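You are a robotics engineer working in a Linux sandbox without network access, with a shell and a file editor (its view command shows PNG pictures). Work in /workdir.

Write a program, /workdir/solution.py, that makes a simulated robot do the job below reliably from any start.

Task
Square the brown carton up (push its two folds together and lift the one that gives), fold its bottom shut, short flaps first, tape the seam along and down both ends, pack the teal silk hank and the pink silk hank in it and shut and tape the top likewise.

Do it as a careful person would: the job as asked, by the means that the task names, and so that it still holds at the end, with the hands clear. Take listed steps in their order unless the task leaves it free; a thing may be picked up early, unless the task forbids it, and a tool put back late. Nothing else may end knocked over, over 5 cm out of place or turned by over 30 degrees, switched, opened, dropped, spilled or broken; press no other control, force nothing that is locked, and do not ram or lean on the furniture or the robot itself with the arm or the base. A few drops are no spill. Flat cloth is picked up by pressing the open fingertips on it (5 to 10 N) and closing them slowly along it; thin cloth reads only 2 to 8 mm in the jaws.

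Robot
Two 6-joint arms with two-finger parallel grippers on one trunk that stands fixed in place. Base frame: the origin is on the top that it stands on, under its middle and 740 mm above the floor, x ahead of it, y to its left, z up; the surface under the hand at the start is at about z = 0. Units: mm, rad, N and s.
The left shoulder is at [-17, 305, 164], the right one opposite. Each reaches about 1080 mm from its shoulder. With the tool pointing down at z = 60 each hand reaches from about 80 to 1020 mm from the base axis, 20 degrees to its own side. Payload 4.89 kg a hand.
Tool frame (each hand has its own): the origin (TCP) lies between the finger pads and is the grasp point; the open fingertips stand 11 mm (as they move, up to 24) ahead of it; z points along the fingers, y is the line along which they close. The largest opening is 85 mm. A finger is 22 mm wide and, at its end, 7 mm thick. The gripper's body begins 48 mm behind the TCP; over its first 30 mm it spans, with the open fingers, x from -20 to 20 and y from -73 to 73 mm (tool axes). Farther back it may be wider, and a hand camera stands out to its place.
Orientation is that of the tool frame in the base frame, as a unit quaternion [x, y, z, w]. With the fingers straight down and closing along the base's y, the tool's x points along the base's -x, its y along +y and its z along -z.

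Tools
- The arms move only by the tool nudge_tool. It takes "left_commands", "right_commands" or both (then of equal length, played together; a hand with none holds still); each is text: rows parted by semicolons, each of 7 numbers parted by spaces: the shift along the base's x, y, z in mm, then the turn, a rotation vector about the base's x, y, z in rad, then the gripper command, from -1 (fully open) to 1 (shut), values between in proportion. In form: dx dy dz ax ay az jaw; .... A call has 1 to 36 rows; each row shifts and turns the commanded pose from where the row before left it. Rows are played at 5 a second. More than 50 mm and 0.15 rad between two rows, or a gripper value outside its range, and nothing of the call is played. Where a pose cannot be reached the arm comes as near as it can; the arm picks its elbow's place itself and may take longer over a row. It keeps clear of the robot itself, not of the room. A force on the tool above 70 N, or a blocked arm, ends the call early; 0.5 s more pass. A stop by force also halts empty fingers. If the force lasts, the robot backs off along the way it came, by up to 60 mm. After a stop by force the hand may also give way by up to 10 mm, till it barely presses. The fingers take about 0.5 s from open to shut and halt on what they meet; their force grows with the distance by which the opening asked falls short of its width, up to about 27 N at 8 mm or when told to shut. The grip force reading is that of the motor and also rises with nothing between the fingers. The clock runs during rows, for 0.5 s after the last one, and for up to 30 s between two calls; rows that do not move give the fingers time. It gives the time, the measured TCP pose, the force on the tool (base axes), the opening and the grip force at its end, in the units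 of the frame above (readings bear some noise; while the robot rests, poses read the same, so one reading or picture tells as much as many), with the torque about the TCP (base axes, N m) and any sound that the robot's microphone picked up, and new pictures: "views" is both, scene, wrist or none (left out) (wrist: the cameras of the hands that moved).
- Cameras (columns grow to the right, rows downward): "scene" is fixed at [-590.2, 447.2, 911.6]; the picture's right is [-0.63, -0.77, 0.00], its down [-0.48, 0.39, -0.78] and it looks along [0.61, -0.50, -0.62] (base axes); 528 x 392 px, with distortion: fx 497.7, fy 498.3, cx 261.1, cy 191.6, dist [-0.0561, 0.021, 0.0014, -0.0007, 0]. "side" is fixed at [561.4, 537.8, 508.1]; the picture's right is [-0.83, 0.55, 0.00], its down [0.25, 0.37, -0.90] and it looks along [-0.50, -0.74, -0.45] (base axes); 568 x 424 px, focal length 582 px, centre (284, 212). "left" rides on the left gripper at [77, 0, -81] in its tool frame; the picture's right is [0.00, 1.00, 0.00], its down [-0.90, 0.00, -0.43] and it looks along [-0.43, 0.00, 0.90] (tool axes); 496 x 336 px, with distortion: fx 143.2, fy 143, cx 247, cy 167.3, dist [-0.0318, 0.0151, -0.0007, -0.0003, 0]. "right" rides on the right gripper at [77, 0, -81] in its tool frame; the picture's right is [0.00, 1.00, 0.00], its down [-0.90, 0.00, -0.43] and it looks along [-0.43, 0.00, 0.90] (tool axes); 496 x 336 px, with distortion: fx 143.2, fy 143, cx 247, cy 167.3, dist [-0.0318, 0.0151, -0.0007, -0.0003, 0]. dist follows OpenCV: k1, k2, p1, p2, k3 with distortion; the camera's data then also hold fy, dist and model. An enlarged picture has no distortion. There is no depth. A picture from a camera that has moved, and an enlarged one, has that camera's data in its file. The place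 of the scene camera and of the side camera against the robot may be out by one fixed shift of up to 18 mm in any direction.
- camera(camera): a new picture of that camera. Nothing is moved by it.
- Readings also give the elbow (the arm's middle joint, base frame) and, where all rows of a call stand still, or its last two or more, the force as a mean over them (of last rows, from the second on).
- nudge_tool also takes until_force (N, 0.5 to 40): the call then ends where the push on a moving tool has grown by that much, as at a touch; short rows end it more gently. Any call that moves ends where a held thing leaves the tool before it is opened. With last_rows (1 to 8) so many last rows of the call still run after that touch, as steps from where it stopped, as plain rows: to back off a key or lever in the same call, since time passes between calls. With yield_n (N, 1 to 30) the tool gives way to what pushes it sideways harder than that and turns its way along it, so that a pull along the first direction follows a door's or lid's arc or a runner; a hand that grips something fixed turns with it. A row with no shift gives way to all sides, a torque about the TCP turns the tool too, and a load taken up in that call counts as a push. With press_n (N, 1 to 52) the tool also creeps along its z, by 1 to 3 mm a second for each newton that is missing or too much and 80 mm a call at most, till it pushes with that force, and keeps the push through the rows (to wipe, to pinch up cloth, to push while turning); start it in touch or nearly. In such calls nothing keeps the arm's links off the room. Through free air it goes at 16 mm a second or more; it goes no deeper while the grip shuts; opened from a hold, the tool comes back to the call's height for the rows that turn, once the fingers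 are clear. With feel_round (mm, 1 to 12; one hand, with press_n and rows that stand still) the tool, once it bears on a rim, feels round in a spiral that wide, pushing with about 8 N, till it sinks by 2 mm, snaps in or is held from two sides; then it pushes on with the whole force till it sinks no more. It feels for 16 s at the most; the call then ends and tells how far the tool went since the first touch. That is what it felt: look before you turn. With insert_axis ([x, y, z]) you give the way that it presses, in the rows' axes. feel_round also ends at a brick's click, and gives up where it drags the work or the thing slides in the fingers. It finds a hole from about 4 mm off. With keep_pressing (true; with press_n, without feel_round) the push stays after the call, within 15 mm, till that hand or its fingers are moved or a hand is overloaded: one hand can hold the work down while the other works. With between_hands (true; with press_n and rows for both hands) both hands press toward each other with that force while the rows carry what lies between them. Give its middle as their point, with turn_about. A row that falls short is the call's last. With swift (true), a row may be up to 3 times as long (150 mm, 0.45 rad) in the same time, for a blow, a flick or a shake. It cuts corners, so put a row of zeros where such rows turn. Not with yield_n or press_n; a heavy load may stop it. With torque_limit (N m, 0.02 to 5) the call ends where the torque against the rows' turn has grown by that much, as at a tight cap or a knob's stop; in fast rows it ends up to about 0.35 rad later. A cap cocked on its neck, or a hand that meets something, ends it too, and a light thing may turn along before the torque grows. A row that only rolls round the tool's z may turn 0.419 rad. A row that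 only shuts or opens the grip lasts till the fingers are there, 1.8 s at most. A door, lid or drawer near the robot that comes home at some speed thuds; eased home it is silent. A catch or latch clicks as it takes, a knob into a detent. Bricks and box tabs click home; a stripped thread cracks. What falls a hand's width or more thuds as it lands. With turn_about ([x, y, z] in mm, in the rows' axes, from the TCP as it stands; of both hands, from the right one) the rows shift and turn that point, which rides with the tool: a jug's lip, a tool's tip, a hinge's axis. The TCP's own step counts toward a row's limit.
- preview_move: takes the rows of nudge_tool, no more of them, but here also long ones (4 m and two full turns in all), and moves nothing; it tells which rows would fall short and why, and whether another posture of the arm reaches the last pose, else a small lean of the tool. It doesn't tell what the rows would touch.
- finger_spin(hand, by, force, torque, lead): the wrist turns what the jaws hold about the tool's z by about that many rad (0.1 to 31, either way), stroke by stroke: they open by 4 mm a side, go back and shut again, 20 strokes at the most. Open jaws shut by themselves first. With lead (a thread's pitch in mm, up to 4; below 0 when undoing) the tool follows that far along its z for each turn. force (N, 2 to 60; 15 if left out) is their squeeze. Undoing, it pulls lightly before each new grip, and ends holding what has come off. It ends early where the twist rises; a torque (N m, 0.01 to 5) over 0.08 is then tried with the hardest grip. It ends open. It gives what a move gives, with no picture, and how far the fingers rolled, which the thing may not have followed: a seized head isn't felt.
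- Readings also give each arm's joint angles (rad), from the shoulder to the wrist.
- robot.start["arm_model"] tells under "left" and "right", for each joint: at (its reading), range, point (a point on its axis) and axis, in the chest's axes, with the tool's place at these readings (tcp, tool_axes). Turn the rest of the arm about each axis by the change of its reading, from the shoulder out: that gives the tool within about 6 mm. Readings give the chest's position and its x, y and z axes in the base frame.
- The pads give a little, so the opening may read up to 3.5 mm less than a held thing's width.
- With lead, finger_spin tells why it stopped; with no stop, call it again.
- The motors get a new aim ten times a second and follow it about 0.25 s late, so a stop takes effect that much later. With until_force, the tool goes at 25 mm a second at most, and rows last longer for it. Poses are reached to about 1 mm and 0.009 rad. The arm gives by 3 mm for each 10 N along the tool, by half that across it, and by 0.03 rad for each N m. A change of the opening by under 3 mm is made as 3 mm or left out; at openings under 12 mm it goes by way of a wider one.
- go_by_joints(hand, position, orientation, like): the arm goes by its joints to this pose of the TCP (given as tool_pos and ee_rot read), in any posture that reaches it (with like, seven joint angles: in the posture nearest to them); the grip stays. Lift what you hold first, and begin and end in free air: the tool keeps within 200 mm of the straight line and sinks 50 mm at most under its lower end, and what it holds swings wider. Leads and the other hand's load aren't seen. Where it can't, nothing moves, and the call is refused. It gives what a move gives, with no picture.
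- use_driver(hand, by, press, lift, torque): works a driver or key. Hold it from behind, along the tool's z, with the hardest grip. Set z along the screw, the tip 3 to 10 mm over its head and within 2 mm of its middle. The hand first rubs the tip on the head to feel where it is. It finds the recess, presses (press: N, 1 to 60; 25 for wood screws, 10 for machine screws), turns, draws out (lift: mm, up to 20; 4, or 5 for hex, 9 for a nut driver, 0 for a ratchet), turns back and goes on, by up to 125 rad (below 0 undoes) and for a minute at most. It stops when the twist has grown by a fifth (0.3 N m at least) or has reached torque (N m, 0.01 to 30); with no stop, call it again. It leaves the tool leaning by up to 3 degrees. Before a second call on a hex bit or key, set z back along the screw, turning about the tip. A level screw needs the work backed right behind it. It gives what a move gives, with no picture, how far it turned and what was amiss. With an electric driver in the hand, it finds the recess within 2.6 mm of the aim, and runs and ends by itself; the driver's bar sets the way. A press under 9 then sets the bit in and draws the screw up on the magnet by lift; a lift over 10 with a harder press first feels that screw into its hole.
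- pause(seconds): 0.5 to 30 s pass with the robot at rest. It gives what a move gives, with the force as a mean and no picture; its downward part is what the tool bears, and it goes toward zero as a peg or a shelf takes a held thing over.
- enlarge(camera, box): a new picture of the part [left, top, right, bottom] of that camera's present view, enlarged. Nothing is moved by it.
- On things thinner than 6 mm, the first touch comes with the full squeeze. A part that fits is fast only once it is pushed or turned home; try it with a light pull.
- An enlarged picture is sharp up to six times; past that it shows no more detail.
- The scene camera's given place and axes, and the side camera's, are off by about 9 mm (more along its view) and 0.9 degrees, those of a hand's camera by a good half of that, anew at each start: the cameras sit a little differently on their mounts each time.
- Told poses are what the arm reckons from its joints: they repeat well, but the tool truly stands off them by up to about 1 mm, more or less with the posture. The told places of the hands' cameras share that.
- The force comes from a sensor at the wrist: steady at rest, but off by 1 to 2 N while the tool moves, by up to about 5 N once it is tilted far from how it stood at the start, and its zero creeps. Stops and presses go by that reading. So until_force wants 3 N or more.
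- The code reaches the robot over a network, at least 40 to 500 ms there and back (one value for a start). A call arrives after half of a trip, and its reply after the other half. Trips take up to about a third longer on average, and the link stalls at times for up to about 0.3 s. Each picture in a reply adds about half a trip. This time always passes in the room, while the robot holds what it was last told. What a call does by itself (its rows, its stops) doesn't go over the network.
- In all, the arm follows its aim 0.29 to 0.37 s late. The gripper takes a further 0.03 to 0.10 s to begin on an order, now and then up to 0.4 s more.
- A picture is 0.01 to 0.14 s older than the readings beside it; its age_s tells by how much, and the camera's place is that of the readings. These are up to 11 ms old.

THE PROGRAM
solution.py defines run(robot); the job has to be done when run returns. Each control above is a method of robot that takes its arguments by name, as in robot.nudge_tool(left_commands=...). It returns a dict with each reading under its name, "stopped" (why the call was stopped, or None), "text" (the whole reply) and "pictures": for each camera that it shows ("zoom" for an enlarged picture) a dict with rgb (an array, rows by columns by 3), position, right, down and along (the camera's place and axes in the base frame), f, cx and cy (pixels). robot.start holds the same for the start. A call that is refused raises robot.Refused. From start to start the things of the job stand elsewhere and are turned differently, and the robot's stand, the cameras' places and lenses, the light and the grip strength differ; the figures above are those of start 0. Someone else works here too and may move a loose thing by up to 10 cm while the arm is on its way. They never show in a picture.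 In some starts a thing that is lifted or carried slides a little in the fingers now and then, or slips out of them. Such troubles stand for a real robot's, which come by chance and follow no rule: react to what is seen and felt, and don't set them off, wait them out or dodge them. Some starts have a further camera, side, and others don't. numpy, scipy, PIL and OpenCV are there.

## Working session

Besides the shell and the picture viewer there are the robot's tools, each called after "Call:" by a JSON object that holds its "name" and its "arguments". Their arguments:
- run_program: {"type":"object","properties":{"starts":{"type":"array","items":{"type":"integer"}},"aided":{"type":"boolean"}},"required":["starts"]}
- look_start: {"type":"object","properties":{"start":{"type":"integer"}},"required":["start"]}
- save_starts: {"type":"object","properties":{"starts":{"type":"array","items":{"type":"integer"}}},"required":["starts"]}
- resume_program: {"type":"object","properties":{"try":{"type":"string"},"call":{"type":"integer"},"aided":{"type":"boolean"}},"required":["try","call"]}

Start 0 reads:
t: 0.0
left_tool_pos: [474.5, -19.1, 290.5]
left_ee_rot: [0.0, 1.0, 0.0, 0.0]
left_wrist_force: [0.0, 0.0, 0.0]
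left_wrist_torque: [0.0, 0.0, 0.0]
left_gripper_width: 85.2
left_finger_force: 0.0
left_joint angles: [0.59, 0.236, 0.0, 1.449, 1.684, 1.571, 0.592]
left_elbow: [139.1, 359.1, 577.1]
right_tool_pos: [443.2, -345.9, 265.0]
right_ee_rot: [0.001, 1.0, 0.0, 0.0]
right_wrist_force: [0.0, 0.0, 0.0]
right_wrist_torque: [0.0, 0.0, 0.0]
right_gripper_width: 85.2
right_finger_force: 0.0
right_joint angles: [-0.161, -0.288, 0.0, 2.023, 1.737, 1.571, -0.159]
right_elbow: [-57.9, -393.8, 572.1]
chest position: [-0.3, 0.2, 163.9]
chest axes: [[1.0, 0.0004, 0.0], [-0.0004, 1.0, 0.0], [0.0, 0.0, 1.0]]
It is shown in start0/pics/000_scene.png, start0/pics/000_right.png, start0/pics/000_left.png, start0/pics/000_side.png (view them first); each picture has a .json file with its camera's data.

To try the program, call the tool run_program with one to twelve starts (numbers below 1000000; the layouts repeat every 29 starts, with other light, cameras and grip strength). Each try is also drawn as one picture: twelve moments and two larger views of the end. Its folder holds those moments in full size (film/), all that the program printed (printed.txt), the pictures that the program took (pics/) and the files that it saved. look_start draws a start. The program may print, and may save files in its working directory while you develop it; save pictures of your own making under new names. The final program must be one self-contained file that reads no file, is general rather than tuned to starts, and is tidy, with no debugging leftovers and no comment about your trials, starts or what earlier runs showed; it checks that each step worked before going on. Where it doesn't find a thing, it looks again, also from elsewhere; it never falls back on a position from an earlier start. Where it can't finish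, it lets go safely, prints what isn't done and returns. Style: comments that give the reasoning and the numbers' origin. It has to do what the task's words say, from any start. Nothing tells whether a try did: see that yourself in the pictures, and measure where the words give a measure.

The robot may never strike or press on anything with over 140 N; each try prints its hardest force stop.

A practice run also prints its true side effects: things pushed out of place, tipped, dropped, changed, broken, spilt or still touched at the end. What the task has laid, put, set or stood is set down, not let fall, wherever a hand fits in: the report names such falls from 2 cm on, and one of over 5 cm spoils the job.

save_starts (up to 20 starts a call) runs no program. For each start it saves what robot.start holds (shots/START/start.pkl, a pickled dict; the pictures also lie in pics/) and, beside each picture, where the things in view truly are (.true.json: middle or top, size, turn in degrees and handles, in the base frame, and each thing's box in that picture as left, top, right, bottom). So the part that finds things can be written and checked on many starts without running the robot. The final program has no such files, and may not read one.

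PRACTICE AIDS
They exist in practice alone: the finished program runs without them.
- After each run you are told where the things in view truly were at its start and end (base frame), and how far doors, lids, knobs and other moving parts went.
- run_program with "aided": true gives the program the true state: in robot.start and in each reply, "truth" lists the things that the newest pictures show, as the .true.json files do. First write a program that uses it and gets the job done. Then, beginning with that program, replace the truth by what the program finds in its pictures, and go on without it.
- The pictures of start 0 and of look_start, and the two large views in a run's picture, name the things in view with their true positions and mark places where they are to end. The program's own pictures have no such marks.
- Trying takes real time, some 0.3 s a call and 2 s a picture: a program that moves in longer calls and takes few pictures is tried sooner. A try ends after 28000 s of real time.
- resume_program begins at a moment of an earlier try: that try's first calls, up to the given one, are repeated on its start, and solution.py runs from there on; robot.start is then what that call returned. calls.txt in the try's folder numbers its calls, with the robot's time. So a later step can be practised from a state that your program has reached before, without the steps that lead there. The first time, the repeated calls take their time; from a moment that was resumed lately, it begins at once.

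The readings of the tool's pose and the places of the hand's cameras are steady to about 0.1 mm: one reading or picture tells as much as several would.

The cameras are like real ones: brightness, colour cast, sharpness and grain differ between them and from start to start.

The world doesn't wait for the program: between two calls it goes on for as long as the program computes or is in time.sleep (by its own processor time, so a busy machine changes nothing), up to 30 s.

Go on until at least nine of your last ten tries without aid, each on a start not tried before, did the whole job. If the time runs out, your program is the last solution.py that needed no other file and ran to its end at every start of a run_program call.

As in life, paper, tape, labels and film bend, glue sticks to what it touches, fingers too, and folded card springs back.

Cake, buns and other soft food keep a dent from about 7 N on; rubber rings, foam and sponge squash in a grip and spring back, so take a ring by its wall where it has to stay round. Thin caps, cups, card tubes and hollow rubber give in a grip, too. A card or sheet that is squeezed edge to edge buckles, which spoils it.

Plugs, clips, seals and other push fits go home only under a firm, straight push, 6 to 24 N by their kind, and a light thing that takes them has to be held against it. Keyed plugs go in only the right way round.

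```bash
cd /workdir; ls -laR . | head -50; for f in start0/pics/*.json; do echo $f; cat $f; echo; done; nproc; free -g
```

```text
.:
total 16
drwxr-xr-x  4 agent agent 4096 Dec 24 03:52 .
drwxr-xr-x 22 root  root  4096 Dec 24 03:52 ..
drwxr-xr-x  2 agent agent 4096 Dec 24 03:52 pics
drwxr-xr-x  3 agent agent 4096 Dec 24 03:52 start0

./pics:
total 8
drwxr-xr-x 2 agent agent 4096 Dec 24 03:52 .
drwxr-xr-x 4 agent agent 4096 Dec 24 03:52 ..

./start0:
total 12
drwxr-xr-x 3 agent agent 4096 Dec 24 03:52 .
drwxr-xr-x 4 agent agent 4096 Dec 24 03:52 ..
drwxr-xr-x 2 agent agent 4096 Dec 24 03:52 pics

./start0/pics:
total 1236
drwxr-xr-x 2 agent agent   4096 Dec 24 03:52 .
drwxr-xr-x 3 agent agent   4096 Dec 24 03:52 ..
-rw-r--r-- 1 agent agent    271 Jan  1  1970 000_left.json
-rw-r--r-- 1 agent agent 259216 Jan  1  1970 000_left.png
-rw-r--r-- 1 agent agent    273 Jan  1  1970 000_right.json
-rw-r--r-- 1 agent agent 251544 Jan  1  1970 000_right.png
-rw-r--r-- 1 agent agent    272 Jan  1  1970 000_scene.json
-rw-r--r-- 1 agent agent 318779 Jan  1  1970 000_scene.png
-rw-r--r-- 1 agent agent    195 Jan  1  1970 000_side.json
-rw-r--r-- 1 agent agent 404739 Jan  1  1970 000_side.png
start0/pics/000_left.json
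{"position": [397.6, -18.4, 371.7], "right": [-0.0011, 1.0, 0.002], "down": [0.9028, 0.0002, 0.4302], "along": [0.4302, 0.0022, -0.9028], "f": 143.2, "cx": 247.0, "cy": 167.3, "fy": 143.0, "dist": [-0.0318, 0.0151, -0.0007, -0.0003, 0], "model": "radial", "age_s": 0.023}
start0/pics/000_right.json
{"position": [366.6, -346.1, 346.3], "right": [0.0013, 1.0, 0.0026], "down": [0.9024, -0.0023, 0.4309], "along": [0.4309, 0.0019, -0.9024], "f": 143.2, "cx": 247.0, "cy": 167.3, "fy": 143.0, "dist": [-0.0318, 0.0151, -0.0007, -0.0003, 0], "model": "radial", "age_s": 0.016}
start0/pics/000_scene.json
{"position": [-590.2, 447.2, 911.6], "right": [-0.6339, -0.7734, 0.0], "down": [-0.4795, 0.393, -0.7846], "along": [0.6068, -0.4974, -0.62], "f": 497.7, "cx": 261.1, "cy": 191.6, "fy": 498.3, "dist": [-0.0561, 0.021, 0.0014, -0.0007, 0], "model": "radial", "age_s": 0.063}
start0/pics/000_side.json
{"position": [561.4, 537.8, 508.1], "right": [-0.8319, 0.5549, 0.0], "down": [0.2472, 0.3707, -0.8953], "along": [-0.4968, -0.7448, -0.4456], "f": 582.5, "cx": 284.0, "cy": 212.0, "age_s": 0.088}
2
               total        used        free      shared  buff/cache   available
Mem:               3           0           3           0           0           3
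Swap:              0           0           0
```

View /workdir/start0/pics/000_scene.png

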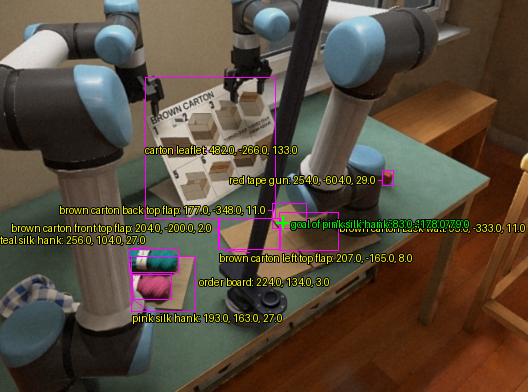

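View /workdir/start0/pics/000_side.png

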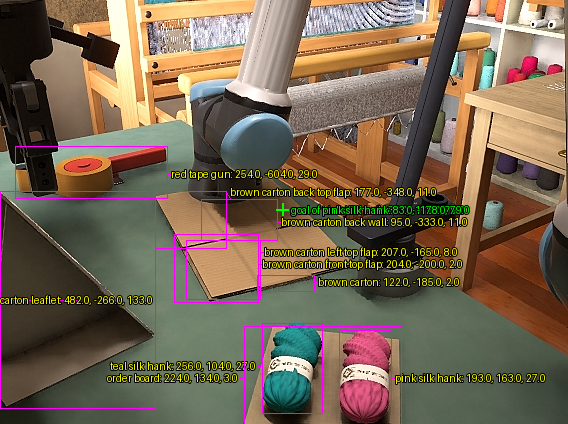

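View /workdir/start0/pics/000_left.png

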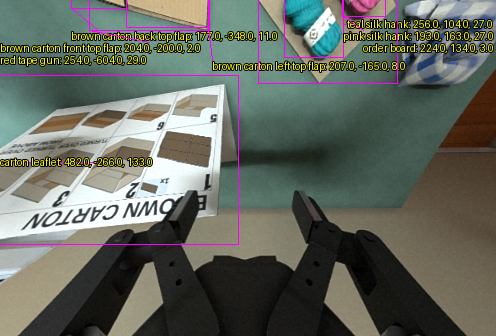

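View /workdir/start0/pics/000_right.png

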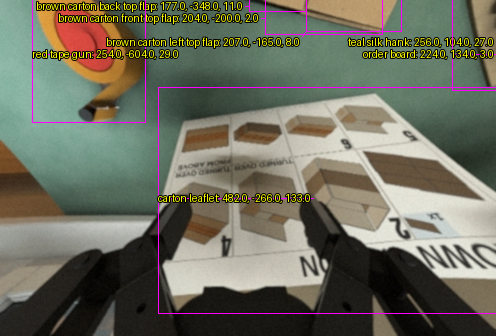

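Call:
{"name": "save_starts", "arguments": {"starts": [0,1,2,3,4,5,6,7,8,9,10,11,12,13,14,15,16,17,18,19]}}

```text
shots/0: start.pkl, pics/000_scene.true.json, pics/000_right.true.json, pics/000_left.true.json, pics/000_side.true.json
shots/1: start.pkl, pics/000_scene.true.json, pics/000_right.true.json, pics/000_left.true.json, pics/000_side.true.json
shots/2: start.pkl, pics/000_scene.true.json, pics/000_right.true.json, pics/000_left.true.json, pics/000_side.true.json
shots/3: start.pkl, pics/000_scene.true.json, pics/000_right.true.json, pics/000_left.true.json, pics/000_side.true.json
shots/4: start.pkl, pics/000_scene.true.json, pics/000_right.true.json, pics/000_left.true.json, pics/000_side.true.json
shots/5: start.pkl, pics/000_scene.true.json, pics/000_right.true.json, pics/000_left.true.json, pics/000_side.true.json
shots/6: start.pkl, pics/000_scene.true.json, pics/000_right.true.json, pics/000_left.true.json, pics/000_side.true.json
shots/7: start.pkl, pics/000_scene.true.json, pics/000_right.true.json, pics/000_left.true.json, pics/000_side.true.json
shots/8: start.pkl, pics/000_scene.true.json, pics/000_right.true.json, pics/000_left.true.json, pics/000_side.true.json
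shots/9: start.pkl, pics/000_scene.true.json, pics/000_right.true.json, pics/000_left.true.json, pics/000_side.true.json
shots/10: start.pkl, pics/000_scene.true.json, pics/000_right.true.json, pics/000_left.true.json, pics/000_side.true.json
shots/11: start.pkl, pics/000_scene.true.json, pics/000_right.true.json, pics/000_left.true.json, pics/000_side.true.json
shots/12: start.pkl, pics/000_scene.true.json, pics/000_right.true.json, pics/000_left.true.json, pics/000_side.true.json
shots/13: start.pkl, pics/000_scene.true.json, pics/000_right.true.json, pics/000_left.true.json, pics/000_side.true.json
shots/14: start.pkl, pics/000_scene.true.json, pics/000_right.true.json, pics/000_left.true.json, pics/000_side.true.json
shots/15: start.pkl, pics/000_scene.true.json, pics/000_right.true.json, pics/000_left.true.json, pics/000_side.true.json
shots/16: start.pkl, pics/000_scene.true.json, pics/000_right.true.json, pics/000_left.true.json, pics/000_side.true.json
shots/17: start.pkl, pics/000_scene.true.json, pics/000_right.true.json, pics/000_left.true.json, pics/000_side.true.json
shots/18: start.pkl, pics/000_scene.true.json, pics/000_right.true.json, pics/000_left.true.json, pics/000_side.true.json
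shots/19: start.pkl, pics/000_scene.true.json, pics/000_right.true.json, pics/000_left.true.json, pics/000_side.true.json
```

Call:
{"name": "save_starts", "arguments": {"starts": [20,21,22,23,24,25,26,27,28]}}

```text
shots/20: start.pkl, pics/000_scene.true.json, pics/000_right.true.json, pics/000_left.true.json, pics/000_side.true.json
shots/21: start.pkl, pics/000_scene.true.json, pics/000_right.true.json, pics/000_left.true.json, pics/000_side.true.json
shots/22: start.pkl, pics/000_scene.true.json, pics/000_right.true.json, pics/000_left.true.json, pics/000_side.true.json
shots/23: start.pkl, pics/000_scene.true.json, pics/000_right.true.json, pics/000_left.true.json, pics/000_side.true.json
shots/24: start.pkl, pics/000_scene.true.json, pics/000_right.true.json, pics/000_left.true.json, pics/000_side.true.json
shots/25: start.pkl, pics/000_scene.true.json, pics/000_right.true.json, pics/000_left.true.json, pics/000_side.true.json
shots/26: start.pkl, pics/000_scene.true.json, pics/000_right.true.json, pics/000_left.true.json, pics/000_side.true.json
shots/27: start.pkl, pics/000_scene.true.json, pics/000_right.true.json, pics/000_left.true.json, pics/000_side.true.json
shots/28: start.pkl, pics/000_scene.true.json, pics/000_right.true.json, pics/000_left.true.json, pics/000_side.true.json
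```

```bash
cd /workdir; ls -R shots/0; for f in shots/0/pics/*.true.json; do echo $f; cat $f; echo; done; python3 -c "
import pickle
d=pickle.load(open('shots/0/start.pkl','rb'))
for k,v in d.items():
    if k=='pictures':
        for c,p in v.items(): print(c,{a:(b.shape if a=='rgb' else b) for a,b in p.items()})
    else: print(k,':',v)
"
```

```text
shots/0:
pics
start.pkl

shots/0/pics:
000_left.json
000_left.png
000_left.true.json
000_right.json
000_right.png
000_right.true.json
000_scene.json
000_scene.png
000_scene.true.json
000_side.json
000_side.png
000_side.true.json
shots/0/pics/000_left.true.json
{"time_s": 0.0, "things": [{"name": "brown carton", "centre": [122.0, -185.0, 2.0], "size": [220.0, 91.0, 4.0], "yaw": -100.0, "tilt": 0, "foot_top_z": [0.0, 4.0]}, {"name": "teal silk hank", "centre": [256.0, 104.0, 27.0], "size": [130.0, 48.0, 42.0], "yaw": -133.0, "tilt": 0, "foot_top_z": [6.0, 48.0], "box": [284, -4, 343, 57]}, {"name": "brown carton inside", "top": [83.0, -178.0, 79.0], "size": [208.0, 138.0], "yaw": -100.0}, {"name": "pink silk hank", "centre": [193.0, 163.0, 27.0], "size": [130.0, 48.0, 43.0], "yaw": -133.0, "tilt": 0, "foot_top_z": [6.0, 49.0], "box": [342, -7, 385, 16]}, {"name": "carton leaflet", "centre": [482.0, -266.0, 133.0], "size": [420.0, 193.0, 265.0], "yaw": -82.0, "tilt": 0, "foot_top_z": [0.0, 265.0], "box": [-33, 75, 238, 244]}, {"name": "brown carton back top flap", "centre": [177.0, -348.0, 11.0], "handles": [[207.0, -353.0, 11.0]], "moves": "turns", "axis": [0.18, 0.98, 0.0], "pivot": [140.0, -341.0, 11.0], "now": 0.0, "shut_open": [90.0, 0.0], "box": [71, -11, 126, 8]}, {"name": "brown carton front top flap", "centre": [204.0, -200.0, 2.0], "handles": [[234.0, -206.0, 2.0]], "moves": "turns", "axis": [-0.18, -0.98, 0.0],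 "pivot": [167.0, -193.0, 2.0], "now": 0.0, "shut_open": [90.0, 0.0], "box": [89, -9, 209, 30]}, {"name": "red tape gun", "centre": [254.0, -604.0, 29.0], "size": [307.0, 125.0, 58.0], "yaw": 2.0, "tilt": 0, "foot_top_z": [0.0, 58.0], "handles": [[161.0, -624.0, 29.0]], "box": [-45, 15, -8, 103]}, {"name": "brown carton left top flap", "centre": [207.0, -165.0, 8.0], "handles": [[236.0, -170.0, 8.0]], "moves": "turns", "axis": [0.18, 0.98, -0.03], "pivot": [169.0, -158.0, 8.0], "now": 0.0, "shut_open": [90.0, 0.0], "box": [126, -6, 208, 27]}, {"name": "order board", "centre": [224.0, 134.0, 3.0], "size": [170.0, 200.0, 6.0], "yaw": 137.0, "tilt": 0, "foot_top_z": [0.0, 6.0], "box": [258, -8, 397, 83]}, {"name": "brown carton back wall", "centre": [95.0, -333.0, 11.0], "moves": "turns", "axis": [-0.98, 0.18, 0.0], "pivot": [75.0, -441.0, 9.0], "now": 178.0, "shut_open": [90.0, 0.0]}]}
shots/0/pics/000_right.true.json
{"time_s": 0.0, "things": [{"name": "brown carton", "centre": [122.0, -185.0, 2.0], "size": [220.0, 91.0, 4.0], "yaw": -100.0, "tilt": 0, "foot_top_z": [0.0, 4.0]}, {"name": "teal silk hank", "centre": [256.0, 104.0, 27.0], "size": [130.0, 48.0, 42.0], "yaw": -133.0, "tilt": 0, "foot_top_z": [6.0, 48.0], "box": [498, -37, 553, 57]}, {"name": "brown carton inside", "top": [83.0, -178.0, 79.0], "size": [208.0, 138.0], "yaw": -100.0}, {"name": "pink silk hank", "centre": [193.0, 163.0, 27.0], "size": [130.0, 48.0, 43.0], "yaw": -133.0, "tilt": 0, "foot_top_z": [6.0, 49.0]}, {"name": "carton leaflet", "centre": [482.0, -266.0, 133.0], "size": [420.0, 193.0, 265.0], "yaw": -82.0, "tilt": 0, "foot_top_z": [0.0, 265.0], "box": [158, 87, 537, 313]}, {"name": "brown carton back top flap", "centre": [177.0, -348.0, 11.0], "handles": [[207.0, -353.0, 11.0]], "moves": "turns",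 "axis": [0.18, 0.98, 0.0], "pivot": [140.0, -341.0, 11.0], "now": 0.0, "shut_open": [90.0, 0.0], "box": [249, -3, 306, 11]}, {"name": "brown carton front top flap", "centre": [204.0, -200.0, 2.0], "handles": [[234.0, -206.0, 2.0]], "moves": "turns", "axis": [-0.18, -0.98, 0.0], "pivot": [167.0, -193.0, 2.0], "now": 0.0, "shut_open": [90.0, 0.0], "box": [265, -7, 382, 34]}, {"name": "red tape gun", "centre": [254.0, -604.0, 29.0], "size": [307.0, 125.0, 58.0], "yaw": 2.0, "tilt": 0, "foot_top_z": [0.0, 58.0], "handles": [[161.0, -624.0, 29.0]], "box": [32, -17, 145, 122]}, {"name": "brown carton left top flap", "centre": [207.0, -165.0, 8.0], "handles": [[236.0, -170.0, 8.0]], "moves": "turns", "axis": [0.18, 0.98, -0.03], "pivot": [169.0, -158.0, 8.0], "now": 0.0, "shut_open": [90.0, 0.0], "box": [306, -8, 401, 31]}, {"name": "order board", "centre": [224.0, 134.0, 3.0], "size": [170.0, 200.0, 6.0], "yaw": 137.0, "tilt": 0, "foot_top_z": [0.0, 6.0], "box": [452, -37, 553, 90]}, {"name": "brown carton back wall", "centre": [95.0, -333.0, 11.0], "moves": "turns", "axis": [-0.98, 0.18, 0.0], "pivot": [75.0, -441.0, 9.0], "now": 178.0, "shut_open": [90.0, 0.0]}]}
shots/0/pics/000_scene.true.json
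{"time_s": 0.0, "things": [{"name": "brown carton", "centre": [122.0, -185.0, 2.0], "size": [220.0, 91.0, 4.0], "yaw": -100.0, "tilt": 0, "foot_top_z": [0.0, 4.0]}, {"name": "teal silk hank", "centre": [256.0, 104.0, 27.0], "size": [130.0, 48.0, 42.0], "yaw": -133.0, "tilt": 0, "foot_top_z": [6.0, 48.0], "box": [128, 249, 178, 272]}, {"name": "brown carton inside", "top": [83.0, -178.0, 79.0], "size": [208.0, 138.0], "yaw": -100.0}, {"name": "pink silk hank", "centre": [193.0, 163.0, 27.0], "size": [130.0, 48.0, 43.0], "yaw": -133.0, "tilt": 0, "foot_top_z": [6.0, 49.0], "box": [132, 274, 171, 299]}, {"name": "carton leaflet", "centre": [482.0, -266.0, 133.0], "size": [420.0, 193.0, 265.0], "yaw": -82.0, "tilt": 0, "foot_top_z": [0.0, 265.0], "box": [145, 77, 275, 218]}, {"name": "brown carton back top flap", "centre": [177.0, -348.0, 11.0], "handles": [[207.0, -353.0, 11.0]], "moves": "turns", "axis": [0.18, 0.98, 0.0], "pivot": [140.0, -341.0, 11.0], "now": 0.0, "shut_open": [90.0, 0.0], "box": [272, 203, 306, 228]}, {"name": "brown carton front top flap", "centre": [204.0, -200.0, 2.0], "handles": [[234.0, -206.0, 2.0]], "moves": "turns", "axis": [-0.18, -0.98, 0.0], "pivot": [167.0, -193.0, 2.0], "now": 0.0, "shut_open": [90.0, 0.0], "box": [218, 218, 280, 249]}, {"name": "red tape gun", "centre": [254.0, -604.0, 29.0], "size": [307.0, 125.0, 58.0], "yaw": 2.0, "tilt": 0, "foot_top_z": [0.0, 58.0], "handles": [[161.0, -624.0, 29.0]], "box": [382, 170, 393, 185]}, {"name": "brown carton left top flap", "centre": [207.0, -165.0, 8.0], "handles": [[236.0, -170.0, 8.0]], "moves": "turns", "axis": [0.18, 0.98, -0.03], "pivot": [169.0, -158.0, 8.0], "now": 0.0, "shut_open": [90.0, 0.0], "box": [219, 218, 279, 249]}, {"name": "order board", "centre": [224.0, 134.0, 3.0], "size":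 [170.0, 200.0, 6.0], "yaw": 137.0, "tilt": 0, "foot_top_z": [0.0, 6.0], "box": [131, 256, 195, 311]}, {"name": "brown carton back wall", "centre": [95.0, -333.0, 11.0], "moves": "turns", "axis": [-0.98, 0.18, 0.0], "pivot": [75.0, -441.0, 9.0], "now": 178.0, "shut_open": [90.0, 0.0], "box": [279, 212, 338, 250]}]}
shots/0/pics/000_side.true.json
{"time_s": 0.0, "things": [{"name": "brown carton", "centre": [122.0, -185.0, 2.0], "size": [220.0, 91.0, 4.0], "yaw": -100.0, "tilt": 0, "foot_top_z": [0.0, 4.0], "box": [257, 275, 314, 291]}, {"name": "teal silk hank", "centre": [256.0, 104.0, 27.0], "size": [130.0, 48.0, 42.0], "yaw": -133.0, "tilt": 0, "foot_top_z": [6.0, 48.0], "box": [262, 323, 322, 413]}, {"name": "brown carton inside", "top": [83.0, -178.0, 79.0], "size": [208.0, 138.0], "yaw": -100.0}, {"name": "pink silk hank", "centre": [193.0, 163.0, 27.0], "size": [130.0, 48.0, 43.0], "yaw": -133.0, "tilt": 0, "foot_top_z": [6.0, 49.0], "box": [339, 330, 391, 424]}, {"name": "carton leaflet", "centre": [482.0, -266.0, 133.0], "size": [420.0, 193.0, 265.0], "yaw": -82.0, "tilt": 0, "foot_top_z": [0.0, 265.0], "box": [0, 191, 155, 408]}, {"name": "brown carton back top flap", "centre": [177.0, -348.0, 11.0], "handles": [[207.0, -353.0, 11.0]], "moves": "turns", "axis": [0.18, 0.98, 0.0], "pivot": [140.0, -341.0, 11.0], "now": 0.0, "shut_open": [90.0, 0.0], "box": [155, 191, 226, 248]}, {"name": "brown carton front top flap", "centre": [204.0, -200.0, 2.0], "handles": [[234.0, -206.0, 2.0]], "moves": "turns", "axis": [-0.18, -0.98, 0.0], "pivot": [167.0, -193.0, 2.0], "now": 0.0, "shut_open": [90.0, 0.0], "box": [174, 234, 258, 302]}, {"name": "red tape gun", "centre": [254.0, -604.0, 29.0], "size": [307.0, 125.0, 58.0], "yaw": 2.0, "tilt": 0, "foot_top_z": [0.0, 58.0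], "handles": [[161.0, -624.0, 29.0]], "box": [15, 146, 167, 198]}, {"name": "brown carton left top flap", "centre": [207.0, -165.0, 8.0], "handles": [[236.0, -170.0, 8.0]], "moves": "turns", "axis": [0.18, 0.98, -0.03], "pivot": [169.0, -158.0, 8.0], "now": 0.0, "shut_open": [90.0, 0.0], "box": [186, 240, 260, 299]}, {"name": "order board", "centre": [224.0, 134.0, 3.0], "size": [170.0, 200.0, 6.0], "yaw": 137.0, "tilt": 0, "foot_top_z": [0.0, 6.0], "box": [244, 326, 401, 424]}, {"name": "brown carton back wall", "centre": [95.0, -333.0, 11.0], "moves": "turns", "axis": [-0.98, 0.18, 0.0], "pivot": [75.0, -441.0, 9.0], "now": 178.0, "shut_open": [90.0, 0.0], "box": [201, 199, 277, 240]}]}
stopped : None
text : t: 0.0
left_tool_pos: [474.5, -19.1, 290.5]
left_ee_rot: [0.0, 1.0, 0.0, 0.0]
left_wrist_force: [0.0, 0.0, 0.0]
left_wrist_torque: [0.0, 0.0, 0.0]
left_gripper_width: 85.2
left_finger_force: 0.0
left_joint angles: [0.59, 0.236, 0.0, 1.449, 1.684, 1.571, 0.592]
left_elbow: [139.1, 359.1, 577.1]
right_tool_pos: [443.2, -345.9, 265.0]
right_ee_rot: [0.001, 1.0, 0.0, 0.0]
right_wrist_force: [0.0, 0.0, 0.0]
right_wrist_torque: [0.0, 0.0, 0.0]
right_gripper_width: 85.2
right_finger_force: 0.0
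right_joint angles: [-0.161, -0.288, 0.0, 2.023, 1.737, 1.571, -0.159]
right_elbow: [-57.9, -393.8, 572.1]
chest position: [-0.3, 0.2, 163.9]
chest axes: [[1.0, 0.0004, 0.0], [-0.0004, 1.0, 0.0], [0.0, 0.0, 1.0]]
t : 0.0
left_tool_pos : [474.5, -19.1, 290.5]
left_ee_rot : [0.0, 1.0, 0.0, 0.0]
left_wrist_force : [0.0, 0.0, 0.0]
left_wrist_torque : [0.0, 0.0, 0.0]
left_gripper_width : 85.2
left_finger_force : 0.0
left_joint angles : [0.59, 0.236, 0.0, 1.449, 1.684, 1.571, 0.592]
left_elbow : [139.1, 359.1, 577.1]
right_tool_pos : [443.2, -345.9, 265.0]
right_ee_rot : [0.001, 1.0, 0.0, 0.0]
right_wrist_force : [0.0, 0.0, 0.0]
right_wrist_torque : [0.0, 0.0, 0.0]
right_gripper_width : 85.2
right_finger_force : 0.0
right_joint angles : [-0.161, -0.288, 0.0, 2.023, 1.737, 1.571, -0.159]
right_elbow : [-57.9, -393.8, 572.1]
chest position : [-0.3, 0.2, 163.9]
chest axes : [[1.0, 0.0004, 0.0], [-0.0004, 1.0, 0.0], [0.0, 0.0, 1.0]]
scene {'position': array([-590.2,  447.2,  911.6]), 'right': array([-0.6339, -0.7734,  0.    ]), 'down': array([-0.4795,  0.393 , -0.7846]), 'along': array([ 0.6068, -0.4974, -0.62  ]), 'f': 497.7, 'cx': 261.1, 'cy': 191.6, 'fy': 498.3, 'dist': array([-0.0561,  0.021 ,  0.0014, -0.0007,  0.    ]), 'model': 'radial', 'age_s': 0.063, 'rgb': (392, 528, 3)}
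right {'position': array([ 366.6, -346.1,  346.3]), 'right': array([0.0013, 1.    , 0.0026]), 'down': array([ 0.9024, -0.0023,  0.4309]), 'along': array([ 0.4309,  0.0019, -0.9024]), 'f': 143.2, 'cx': 247.0, 'cy': 167.3, 'fy': 143.0, 'dist': array([-0.0318,  0.0151, -0.0007, -0.0003,  0.    ]), 'model': 'radial', 'age_s': 0.016, 'rgb': (336, 496, 3)}
left {'position': array([397.6, -18.4, 371.7]), 'right': array([-0.0011,  1.    ,  0.002 ]), 'down': array([9.028e-01, 2.000e-04, 4.302e-01]), 'along': array([ 0.4302,  0.0022, -0.9028]), 'f': 143.2, 'cx': 247.0, 'cy': 167.3, 'fy': 143.0, 'dist': array([-0.0318,  0.0151, -0.0007, -0.0003,  0.    ]), 'model': 'radial', 'age_s': 0.023, 'rgb': (336, 496, 3)}
side {'position': array([561.4, 537.8, 508.1]), 'right': array([-0.8319,  0.5549,  0.    ]), 'down': array([ 0.2472,  0.3707, -0.8953]), 'along': array([-0.4968, -0.7448, -0.4456]), 'f': 582.5, 'cx': 284.0, 'cy': 212.0, 'age_s': 0.088, 'rgb': (424, 568, 3)}
arm_model : {'left': {'at': [0.59079, 0.23614, 0.0, 1.44862, 1.68494, 1.57097, 0.59114], 'range': [[-2.96706, 2.96706], [-1.65806, 1.95477], [0.0, 0.0], [0.03491, 2.86234], [-1.15192, 4.76475], [-2.96706, 2.96706], [-3.05433, 3.05433]], 'point': [[60.0, 420.0, 0.0], [-16.9, 305.4, 0.0], [-16.9, 305.4, 0.0], [138.7, 358.8, 413.2], [462.2, 141.9, 368.6], [391.4, 36.4, 368.6], [474.5, -19.3, 268.6]], 'axis': [[0.0, 0.0, -1.0], [0.557, 0.8305, 0.0], [0.0, 0.0, 0.0], [0.557, 0.8305, 0.0], [-0.557, -0.8305, 0.0], [0.8305, -0.557, 0.0002], [-0.0002, 0.0, 1.0]], 'slides': [False, False, False, False, False, False, False], 'tcp': [474.5, -19.3, 126.6], 'tool_axes': [[-1.0, -0.0003, -0.0002], [-0.0003, 1.0, 0.0], [0.0002, 0.0, -1.0]]}, 'right': {'at': [-0.16022, -0.28763, 0.0, 2.02353, 1.73678, 1.56992, -0.1583], 'range': [[-2.96706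, 2.96706], [-1.65806, 1.95477], [0.0, 0.0], [0.03491, 2.86234], [-1.15192, 4.76475], [-2.96706, 2.96706], [-3.05433, 3.05433]], 'point': [[60.0, -420.0, 0.0], [82.0, -283.8, 0.0], [82.0, -283.8, 0.0], [-57.9, -393.9, 407.6], [323.8, -455.5, 343.1], [344.1, -330.2, 343.1], [442.9, -346.0, 243.2]], 'axis': [[0.0, 0.0, 1.0], [0.1595, 0.9872, 0.0], [0.0, 0.0, 0.0], [0.1595, 0.9872, 0.0], [-0.1595, -0.9872, 0.0], [-0.9872, 0.1595, -0.0007], [0.0008, 0.0007, -1.0]], 'slides': [False, False, False, False, False, False, False], 'tcp': [443.0, -345.9, 101.1], 'tool_axes': [[-1.0, 0.0019, -0.0008], [0.0019, 1.0, 0.0007], [0.0008, 0.0007, -1.0]]}}
```

```bash
cd /workdir; cat > /tmp/a.py <<'E'
import json,glob,pickle
for s in range(29):
    th={}
    for f in glob.glob(f'shots/{s}/pics/*.true.json'):
        for t in json.load(open(f))['things']: th[t['name']]=t
    d=pickle.load(open(f'shots/{s}/start.pkl','rb'))
    print('---',s,[c for c in ('scene','side','left','right') if c in d or c in d.get('pictures',{})], d['left_tool_pos'],d['right_tool_pos'],d['chest position'],d['chest axes'][0])
    for n,t in th.items():
        print('   ',n,{k:v for k,v in t.items() if k not in('name','box','moves','tilt','foot_top_z','shut_open')})
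E
python3 /tmp/a.py | head -120
```

```text
--- 0 ['scene', 'side', 'left', 'right'] [474.5, -19.1, 290.5] [443.2, -345.9, 265.0] [-0.3, 0.2, 163.9] [1.0, 0.0004, 0.0]
    brown carton {'centre': [122.0, -185.0, 2.0], 'size': [220.0, 91.0, 4.0], 'yaw': -100.0}
    teal silk hank {'centre': [256.0, 104.0, 27.0], 'size': [130.0, 48.0, 42.0], 'yaw': -133.0}
    brown carton inside {'top': [83.0, -178.0, 79.0], 'size': [208.0, 138.0], 'yaw': -100.0}
    pink silk hank {'centre': [193.0, 163.0, 27.0], 'size': [130.0, 48.0, 43.0], 'yaw': -133.0}
    carton leaflet {'centre': [482.0, -266.0, 133.0], 'size': [420.0, 193.0, 265.0], 'yaw': -82.0}
    brown carton back top flap {'centre': [177.0, -348.0, 11.0], 'handles': [[207.0, -353.0, 11.0]], 'axis': [0.18, 0.98, 0.0], 'pivot': [140.0, -341.0, 11.0], 'now': 0.0}
    brown carton front top flap {'centre': [204.0, -200.0, 2.0], 'handles': [[234.0, -206.0, 2.0]], 'axis': [-0.18, -0.98, 0.0], 'pivot': [167.0, -193.0, 2.0], 'now': 0.0}
    red tape gun {'centre': [254.0, -604.0, 29.0], 'size': [307.0, 125.0, 58.0], 'yaw': 2.0, 'handles': [[161.0, -624.0, 29.0]]}
    brown carton left top flap {'centre': [207.0, -165.0, 8.0], 'handles': [[236.0, -170.0, 8.0]], 'axis': [0.18, 0.98, -0.03], 'pivot': [169.0, -158.0, 8.0], 'now': 0.0}
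    order board {'centre': [224.0, 134.0, 3.0], 'size': [170.0, 200.0, 6.0], 'yaw': 137.0}
    brown carton back wall {'centre': [95.0, -333.0, 11.0], 'axis': [-0.98, 0.18, 0.0], 'pivot': [75.0, -441.0, 9.0], 'now': 178.0}
--- 1 ['scene', 'side', 'left', 'right'] [474.2, -14.1, 286.0] [611.7, -505.9, 337.6] [-0.1, -0.1, 164.0] [1.0, 0.0004, 0.0]
    brown carton {'centre': [180.0, -176.0, 2.0], 'size': [220.0, 91.0, 4.0], 'yaw': -76.0}
    teal silk hank {'centre': [229.0, 68.0, 27.0], 'size': [130.0, 48.0, 42.0], 'yaw': -160.0}
    brown carton inside {'top': [142.0, -186.0, 79.0], 'size': [208.0, 138.0], 'yaw': -76.0}
    pink silk hank {'centre': [200.0, 149.0, 27.0], 'size': [130.0, 48.0, 43.0], 'yaw': -160.0}
    carton leaflet {'centre': [468.0, -302.0, 133.0], 'size': [420.0, 193.0, 265.0], 'yaw': -84.0}
    brown carton left top flap {'centre': [249.0, -122.0, 8.0], 'handles': [[278.0, -115.0, 8.0]], 'axis': [-0.25, 0.97, -0.03], 'pivot': [212.0, -131.0, 8.0], 'now': 0.0}
    brown carton front top flap {'centre': [261.0, -155.0, 2.0], 'handles': [[290.0, -148.0, 2.0]], 'axis': [0.25, -0.97, 0.0], 'pivot': [224.0, -164.0, 2.0], 'now': 0.0}
    order board {'centre': [214.0, 108.0, 3.0], 'size': [170.0, 200.0, 6.0], 'yaw': 110.0}
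    brown carton left wall {'centre': [171.0, -142.0, 8.0], 'axis': [-0.97, -0.25, 0.0], 'pivot': [190.0, -214.0, 9.0], 'now': 2.0}
    brown carton back top flap {'centre': [298.0, -300.0, 11.0], 'handles': [[327.0, -293.0, 11.0]], 'axis': [-0.25, 0.97, 0.0], 'pivot': [261.0, -310.0, 11.0], 'now': 0.0}
--- 2 ['scene', 'side', 'left', 'right'] [559.9, 40.8, 324.1] [419.2, -452.4, 311.2] [-0.0, 0.0, 163.9] [1.0, 0.0004, 0.0]
    brown carton {'centre': [163.0, -174.0, 2.0], 'size': [220.0, 91.0, 4.0], 'yaw': -84.0}
    teal silk hank {'centre': [243.0, 109.0, 27.0], 'size': [130.0, 48.0, 42.0], 'yaw': -79.0}
    brown carton inside {'top': [124.0, -178.0, 79.0], 'size': [208.0, 138.0], 'yaw': -84.0}
    pink silk hank {'centre': [159.0, 92.0, 27.0], 'size': [130.0, 48.0, 43.0], 'yaw': -79.0}
    carton leaflet {'centre': [494.0, -242.0, 133.0], 'size': [420.0, 193.0, 265.0], 'yaw': -99.0}
    red tape gun {'centre': [183.0, -546.0, 29.0], 'size': [307.0, 125.0, 58.0], 'yaw': -2.0, 'handles': [[89.0, -560.0, 29.0]]}
    brown carton back top flap {'centre': [262.0, -314.0, 11.0], 'handles': [[292.0, -311.0, 11.0]], 'axis': [-0.1, 0.99, 0.0], 'pivot': [224.0, -318.0, 11.0], 'now': 0.0}
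    brown carton back wall {'centre': [179.0, -323.0, 11.0], 'axis': [-0.99, -0.1, 0.0], 'pivot': [190.0, -432.0, 9.0], 'now': 178.0}
--- 3 ['scene', 'side', 'left', 'right'] [387.6, -29.3, 340.2] [449.1, -667.2, 265.7] [-0.0, 0.0, 164.1] [1.0, 0.0, 0.0]
    brown carton {'centre': [95.0, -197.0, 2.0], 'size': [220.0, 91.0, 4.0], 'yaw': -67.0}
    teal silk hank {'centre': [112.0, 214.0, 27.0], 'size': [130.0, 48.0, 42.0], 'yaw': 3.0}
    brown carton inside {'top': [59.0, -213.0, 79.0], 'size': [208.0, 138.0], 'yaw': -67.0}
    pink silk hank {'centre': [117.0, 128.0, 27.0], 'size': [130.0, 48.0, 43.0], 'yaw': 3.0}
    carton leaflet {'centre': [474.0, -265.0, 133.0], 'size': [420.0, 193.0, 265.0], 'yaw': -91.0}
    red tape gun {'centre': [159.0, -586.0, 29.0], 'size': [307.0, 125.0, 58.0], 'yaw': 3.0, 'handles': [[67.0, -609.0, 29.0]]}
    brown carton left top flap {'centre': [155.0, -134.0, 8.0], 'handles': [[182.0, -122.0, 8.0]], 'axis': [-0.39, 0.92, -0.03], 'pivot': [120.0, -149.0, 8.0], 'now': 0.0}
    brown carton front top flap {'centre': [172.0, -164.0, 2.0], 'handles': [[200.0, -153.0, 2.0]], 'axis': [0.39, -0.92, 0.0], 'pivot': [137.0, -179.0, 2.0], 'now': 0.0}
--- 4 ['scene', 'side', 'left', 'right'] [561.6, 219.4, 298.3] [542.6, -352.3, 262.6] [-0.1, -0.1, 164.1] [1.0, 0.0004, 0.0]
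    brown carton {'centre': [168.0, -131.0, 2.0], 'size': [220.0, 91.0, 4.0], 'yaw': -111.0}
    teal silk hank {'centre': [232.0, 165.0, 27.0], 'size': [130.0, 48.0, 42.0], 'yaw': -63.0}
    brown carton inside {'top': [131.0, -117.0, 79.0], 'size': [208.0, 138.0], 'yaw': -111.0}
    pink silk hank {'centre': [156.0, 126.0, 27.0], 'size': [130.0, 48.0, 43.0], 'yaw': -63.0}
    carton leaflet {'centre': [503.0, -190.0, 133.0], 'size': [420.0, 193.0, 265.0], 'yaw': -106.0}
    blue towel {'centre': [290.0, 366.0, 26.0], 'corners': [[232.0, 439.0, 2.0], [234.0, 280.0, 9.0], [359.0, 333.0, 4.0], [362.0, 452.0, 15.0]], 'top_z': 75.0, 'own_corners': [[234.0, 280.0, 9.0], [267.0, 335.0, 1.0], [325.0, 450.0, 1.0], [230.0, 330.0, 14.0]], 'lies_open': 0.16}
    brown carton back top flap {'centre': [192.0, -301.0, 11.0], 'handles': [[220.0, -312.0, 11.0]], 'axis': [0.36, 0.93, 0.0], 'pivot': [156.0, -287.0, 11.0], 'now': 0.0}
    brown carton front top flap {'centre': [246.0, -161.0, 2.0], 'handles': [[274.0, -172.0, 2.0]], 'axis': [-0.36, -0.93, 0.0], 'pivot': [211.0, -148.0, 2.0], 'now': 0.0}
    brown carton left top flap {'centre': [255.0, -127.0, 8.0], 'handles': [[283.0, -138.0, 8.0]], 'axis': [0.36, 0.93, -0.03], 'pivot': [220.0, -113.0, 8.0], 'now': 0.0}
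--- 5 ['scene', 'side', 'left', 'right'] [641.8, 85.6, 241.3] [486.6, -427.0, 268.2] [-0.1, -0.0, 164.1] [1.0, 0.0004, 0.0]
    brown carton {'centre': [115.0, -170.0, 2.0], 'size': [220.0, 91.0, 4.0], 'yaw': -90.0}
    teal silk hank {'centre': [240.0, 187.0, 27.0], 'size': [130.0, 48.0, 42.0], 'yaw': -15.0}
    brown carton inside {'top': [75.0, -170.0, 79.0], 'size': [208.0, 138.0], 'yaw': -90.0}
    pink silk hank {'centre': [218.0, 104.0, 27.0], 'size': [130.0, 48.0, 43.0], 'yaw': -15.0}
    carton leaflet {'centre': [480.0, -200.0, 133.0], 'size': [420.0, 193.0, 265.0], 'yaw': -90.0}
    brown carton right top flap {'centre': [195.0, -355.0, 4.0], 'handles': [[225.0, -355.0, 4.0]], 'axis': [0.0, -1.0, 0.03], 'pivot': [157.0, -355.0, 4.0], 'now': -0.0}
    brown carton back top flap {'centre': [199.0, -320.0, 11.0], 'handles': [[229.0, -320.0, 11.0]], 'axis': [0.0, 1.0, 0.0], 'pivot': [161.0, -320.0, 11.0], 'now': 0.0}
    red tape gun {'centre': [151.0, -570.0, 29.0], 'size': [307.0, 125.0, 58.0], 'yaw': 0.0, 'handles': [[57.0, -587.0, 29.0]]}
--- 6 ['scene', 'side', 'left', 'right'] [560.7, -20.8, 303.5] [573.5, -496.4, 299.9] [0.1, -0.0, 164.1] [1.0, 0.0004, 0.0]
    brown carton {'centre': [189.0, -203.0, 2.0], 'size': [220.0, 91.0, 4.0], 'yaw': -58.0}
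    teal silk hank {'centre': [250.0, 120.0, 27.0], 'size': [130.0, 48.0, 42.0], 'yaw': -85.0}
    brown carton inside {'top': [156.0, -224.0, 79.0], 'size': [208.0, 138.0], 'yaw': -58.0}
    pink silk hank {'centre': [165.0, 112.0, 27.0], 'size': [130.0, 48.0, 43.0], 'yaw': -85.0}
    carton leaflet {'centre': [497.0, -226.0, 133.0], 'size': [420.0, 193.0, 265.0], 'yaw': -76.0}
    brown carton right top flap {'centre': [356.0, -317.0, 4.0], 'handles': [[381.0, -301.0, 4.0]], 'axis': [0.53, -0.85, 0.03], 'pivot': [323.0, -337.0, 4.0], 'now': -0.0}
    brown carton back top flap {'centre': [340.0, -285.0, 11.0], 'handles': [[365.0, -269.0, 11.0]], 'axis': [-0.53, 0.85, 0.0], 'pivot': [308.0, -305.0, 11.0], 'now': 0.0}
    brown carton right wall {'centre': [288.0, -359.0, 4.0], 'axis': [-0.85, -0.53, 0.0], 'pivot': [248.0, -296.0, 4.0], 'now': 2.0}
    red tape gun {'centre': [223.0, -589.0, 29.0], 'size': [307.0, 125.0, 58.0], 'yaw': -1.0, 'handles': [[129.0, -604.0, 29.0]]}
    brown carton front top flap {'centre': [260.0, -158.0, 2.0], 'handles': [[286.0, -142.0, 2.0]], 'axis': [0.53, -0.85, 0.0], 'pivot': [228.0, -178.0, 2.0], 'now': 0.0}
--- 7 ['scene', 'side', 'left', 'right'] [550.8, 105.4, 334.0] [542.9, -409.6, 253.8] [0.0, 0.0, 164.1] [1.0, 0.0, 0.0]
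    brown carton {'centre': [147.0, -193.0, 2.0], 'size': [220.0, 91.0, 4.0], 'yaw': -121.0}
    teal silk hank {'centre': [204.0, 212.0, 27.0], 'size': [130.0, 48.0, 42.0], 'yaw': -11.0}
    brown carton inside {'top': [113.0, -173.0, 79.0], 'size': [208.0, 138.0], 'yaw': -121.0}
    pink silk hank {'centre': [188.0, 128.0, 27.0], 'size': [130.0, 48.0, 43.0], 'yaw': -11.0}
    carton leaflet {'centre': [459.0, -284.0, 133.0], 'size': [420.0, 193.0, 265.0], 'yaw': -87.0}
    brown carton left top flap {'centre': [234.0, -205.0, 8.0], 'handles': [[259.0, -220.0, 8.0]], 'axis': [0.52, 0.86, -0.03], 'pivot': [201.0, -185.0, 8.0], 'now': 0.0}
    brown carton front top flap {'centre': [219.0, -237.0, 2.0], 'handles': [[244.0, -252.0, 2.0]], 'axis': [-0.52, -0.86, 0.0], 'pivot': [186.0, -217.0, 2.0], 'now': 0.0}
--- 8 ['scene', 'side', 'left', 'right'] [601.6, 358.6, 283.2] [550.7, -108.9, 323.1] [0.0, 0.0, 163.9] [1.0, 0.0, 0.0]
    teal silk hank {'centre': [187.0, 208.0, 27.0], 'size': [130.0, 48.0, 42.0], 'yaw': 5.0}
    brown carton inside {'top': [168.0, -72.0, 79.0], 'size': [208.0, 138.0], 'yaw': -95.0}
    pink silk hank {'centre': [195.0, 123.0, 27.0], 'size': [130.0, 48.0, 43.0], 'yaw': 5.0}
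    carton leaflet {'centre': [504.0, -201.0, 133.0], 'size': [420.0, 193.0, 265.0], 'yaw': -94.0}
    blue towel {'centre': [290.0, 366.0, 26.0], 'corners': [[232.0, 439.0, 2.0], [234.0, 280.0, 9.0], [359.0, 333.0, 4.0], [362.0, 451.0, 15.0]], 'top_z': 75.0, 'own_corners': [[234.0, 280.0, 9.0], [267.0, 335.0, 1.0], [325.0, 450.0, 1.0], [230.0, 330.0, 14.0]], 'lies_open': 0.16}
    brown carton left top flap {'centre': [290.0, -47.0, 8.0], 'handles': [[320.0, -50.0, 8.0]], 'axis': [0.09, 1.0, -0.03], 'pivot': [252.0, -44.0, 8.0], 'now': 0.0}
    brown carton front top flap {'centre': [291.0, -82.0, 2.0], 'handles': [[321.0, -85.0, 2.0]], 'axis': [-0.09, -1.0, 0.0], 'pivot': [253.0, -79.0, 2.0], 'now': 0.0}
    brown carton back top flap {'centre': [278.0, -232.0, 11.0], 'handles': [[308.0, -234.0, 11.0]], 'axis': [0.09, 1.0, 0.0], 'pivot': [240.0, -228.0, 11.0], 'now': 0.0}
--- 9 ['scene', 'side', 'left', 'right'] [385.5, -46.2, 337.5] [485.2, -590.7, 281.8] [-0.1, 0.1, 163.9] [1.0, 0.0004, 0.0]
    brown carton {'centre': [120.0, -212.0, 2.0], 'size': [220.0, 91.0, 4.0], 'yaw': -107.0}
    teal silk hank {'centre': [118.0, 52.0, 27.0], 'size': [130.0, 48.0, 42.0], 'yaw': 88.0}
    brown carton inside {'top': [82.0, -200.0, 79.0], 'size': [208.0, 138.0], 'yaw': -107.0}
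    pink silk hank {'centre': [204.0, 50.0, 27.0], 'size': [130.0, 48.0, 43.0], 'yaw': 88.0}
    carton leaflet {'centre': [468.0, -204.0, 133.0], 'size': [420.0, 193.0, 265.0], 'yaw': -85.0}
    red tape gun {'centre': [254.0, -590.0, 29.0], 'size': [307.0, 125.0, 58.0], 'yaw': 18.0, 'handles': [[171.0, -636.0, 29.0]]}
    brown carton left top flap {'centre': [206.0, -202.0, 8.0], 'handles': [[235.0, -211.0, 8.0]], 'axis': [0.29, 0.95, -0.03], 'pivot': [170.0, -191.0, 8.0], 'now': 0.0}
    order board {'centre': [161.0, 51.0, 3.0], 'size': [170.0, 200.0, 6.0], 'yaw': -2.0}
    brown carton front top flap {'centre': [200.0, -237.0, 2.0], 'handles': [[228.0, -245.0, 2.0]], 'axis': [-0.29, -0.96, 0.0], 'pivot': [163.0, -225.0, 2.0], 'now': 0.0}
    brown carton left wall {'centre': [130.0, -178.0, 8.0], 'axis': [-0.96, 0.29, 0.0], 'pivot': [108.0, -250.0, 9.0], 'now': 2.0}
--- 10 ['scene', 'side', 'left', 'right'] [610.8, 91.9, 278.1] [488.3, -388.8, 306.4] [-0.0, 0.0, 164.2] [1.0, 0.0004, 0.0]
    brown carton {'centre': [118.0, -169.0, 2.0], 'size': [220.0, 91.0, 4.0], 'yaw': -108.0}
    teal silk hank {'centre': [200.0, 147.0, 27.0], 'size': [130.0, 48.0, 42.0], 'yaw': -96.0}
    brown carton inside {'top': [80.0, -156.0, 79.0], 'size': [208.0, 138.0], 'yaw': -108.0}
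    pink silk hank {'centre': [115.0, 156.0, 27.0], 'size': [130.0, 48.0, 43.0], 'yaw': -96.0}
    carton leaflet {'centre': [493.0, -213.0, 133.0], 'size': [420.0, 193.0, 265.0], 'yaw': -84.0}
    red tape gun {'centre': [179.0, -578.0, 29.0], 'size': [307.0, 125.0, 58.0], 'yaw': 7.0, 'handles': [[88.0, -607.0, 29.0]]}
--- 11 ['scene', 'side', 'left', 'right'] [509.1, 235.2, 281.4] [587.8, -239.2, 286.2] [0.0, 0.2, 164.0] [1.0, 0.0, 0.0]
    brown carton {'centre': [182.0, -116.0, 2.0], 'size': [220.0, 91.0, 4.0], 'yaw': -78.0}
    teal silk hank {'centre': [189.0, 113.0, 27.0], 'size': [130.0, 48.0, 42.0], 'yaw': 152.0}
    brown carton inside {'top': [143.0, -124.0, 79.0], 'size': [208.0, 138.0], 'yaw': -78.0}
    pink silk hank {'centre': [228.0, 190.0, 27.0], 'size': [130.0, 48.0, 43.0], 'yaw': 152.0}
    carton leaflet {'centre': [481.0, -208.0, 133.0], 'size': [420.0, 193.0, 265.0], 'yaw': -87.0}
    blue towel {'centre': [290.0, 366.0, 26.0], 'corners': [[232.0, 439.0, 2.0], [234.0, 280.0, 9.0], [359.0, 333.0, 4.0], [362.0, 451.0, 15.0]], 'top_z': 75.0, 'own_corners': [[234.0, 280.0, 9.0], [267.0, 335.0, 1.0], [325.0, 450.0, 1.0], [230.0, 330.0, 14.0]], 'lies_open': 0.16}
    brown carton back top flap {'centre': [296.0, -244.0, 11.0], 'handles': [[325.0, -238.0, 11.0]], 'axis': [-0.21, 0.98, 0.0], 'pivot': [258.0, -252.0, 11.0], 'now': 0.0}
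    brown carton right top flap {'centre': [299.0, -279.0, 4.0], 'handles': [[329.0, -273.0, 4.0]], 'axis': [0.21, -0.98, 0.03], 'pivot': [262.0, -287.0, 4.0], 'now': -0.0}
    order board {'centre': [209.0, 151.0, 3.0], 'size': [170.0, 200.0, 6.0], 'yaw': 62.0}
--- 12 ['scene', 'side', 'left', 'right'] [472.5, -37.6, 290.7] [381.9, -486.3, 335.9] [0.0, 0.2, 163.9] [1.0, 0.0004, 0.0]
    brown carton {'centre': [125.0, -205.0, 2.0], 'size': [220.0, 91.0, 4.0], 'yaw': -110.0}
    teal silk hank {'centre': [181.0, 130.0, 27.0], 'size': [130.0, 48.0, 42.0], 'yaw': 92.0}
    brown carton inside {'top': [88.0, -192.0, 79.0], 'size': [208.0, 138.0], 'yaw': -110.0}Traceback (most recent call last):
  File "/tmp/a.py", line 7, in <module>
    print('---',s,[c for c in ('scene','side','left','right') if c in d or c in d.get('pictures',{})], d['left_tool_pos'],d['right_tool_pos'],d['chest position'],d['chest axes'][0])
    ~~~~~^^^^^^^^^^^^^^^^^^^^^^^^^^^^^^^^^^^^^^^^^^^^^^^^^^^^^^^^^^^^^^^^^^^^^^^^^^^^^^^^^^^^^^^^^^^^^^^^^^^^^^^^^^^^^^^^^^^^^^^^^^^^^^^^^^^^^^^^^^^^^^^^^^^^^^^^^^^^^^^^^^^^^^^^^^^^
BrokenPipeError: [Errno 32] Broken pipe
```

```bash
cd /workdir; cat > /tmp/m.py <<'E'
from PIL import Image
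for cam in ('scene','side'):
    W=Image.new('RGB',(528*4,392*3))
    for i in range(12):
        try: W.paste(Image.open(f'shots/{i}/pics/000_{cam}.png').resize((528,392)),(528*(i%4),392*(i//4)))
        except Exception as e: print(e)
    W.save(f'/tmp/{cam}.png')
E
python3 /tmp/m.py
```

```text
(no output)
```

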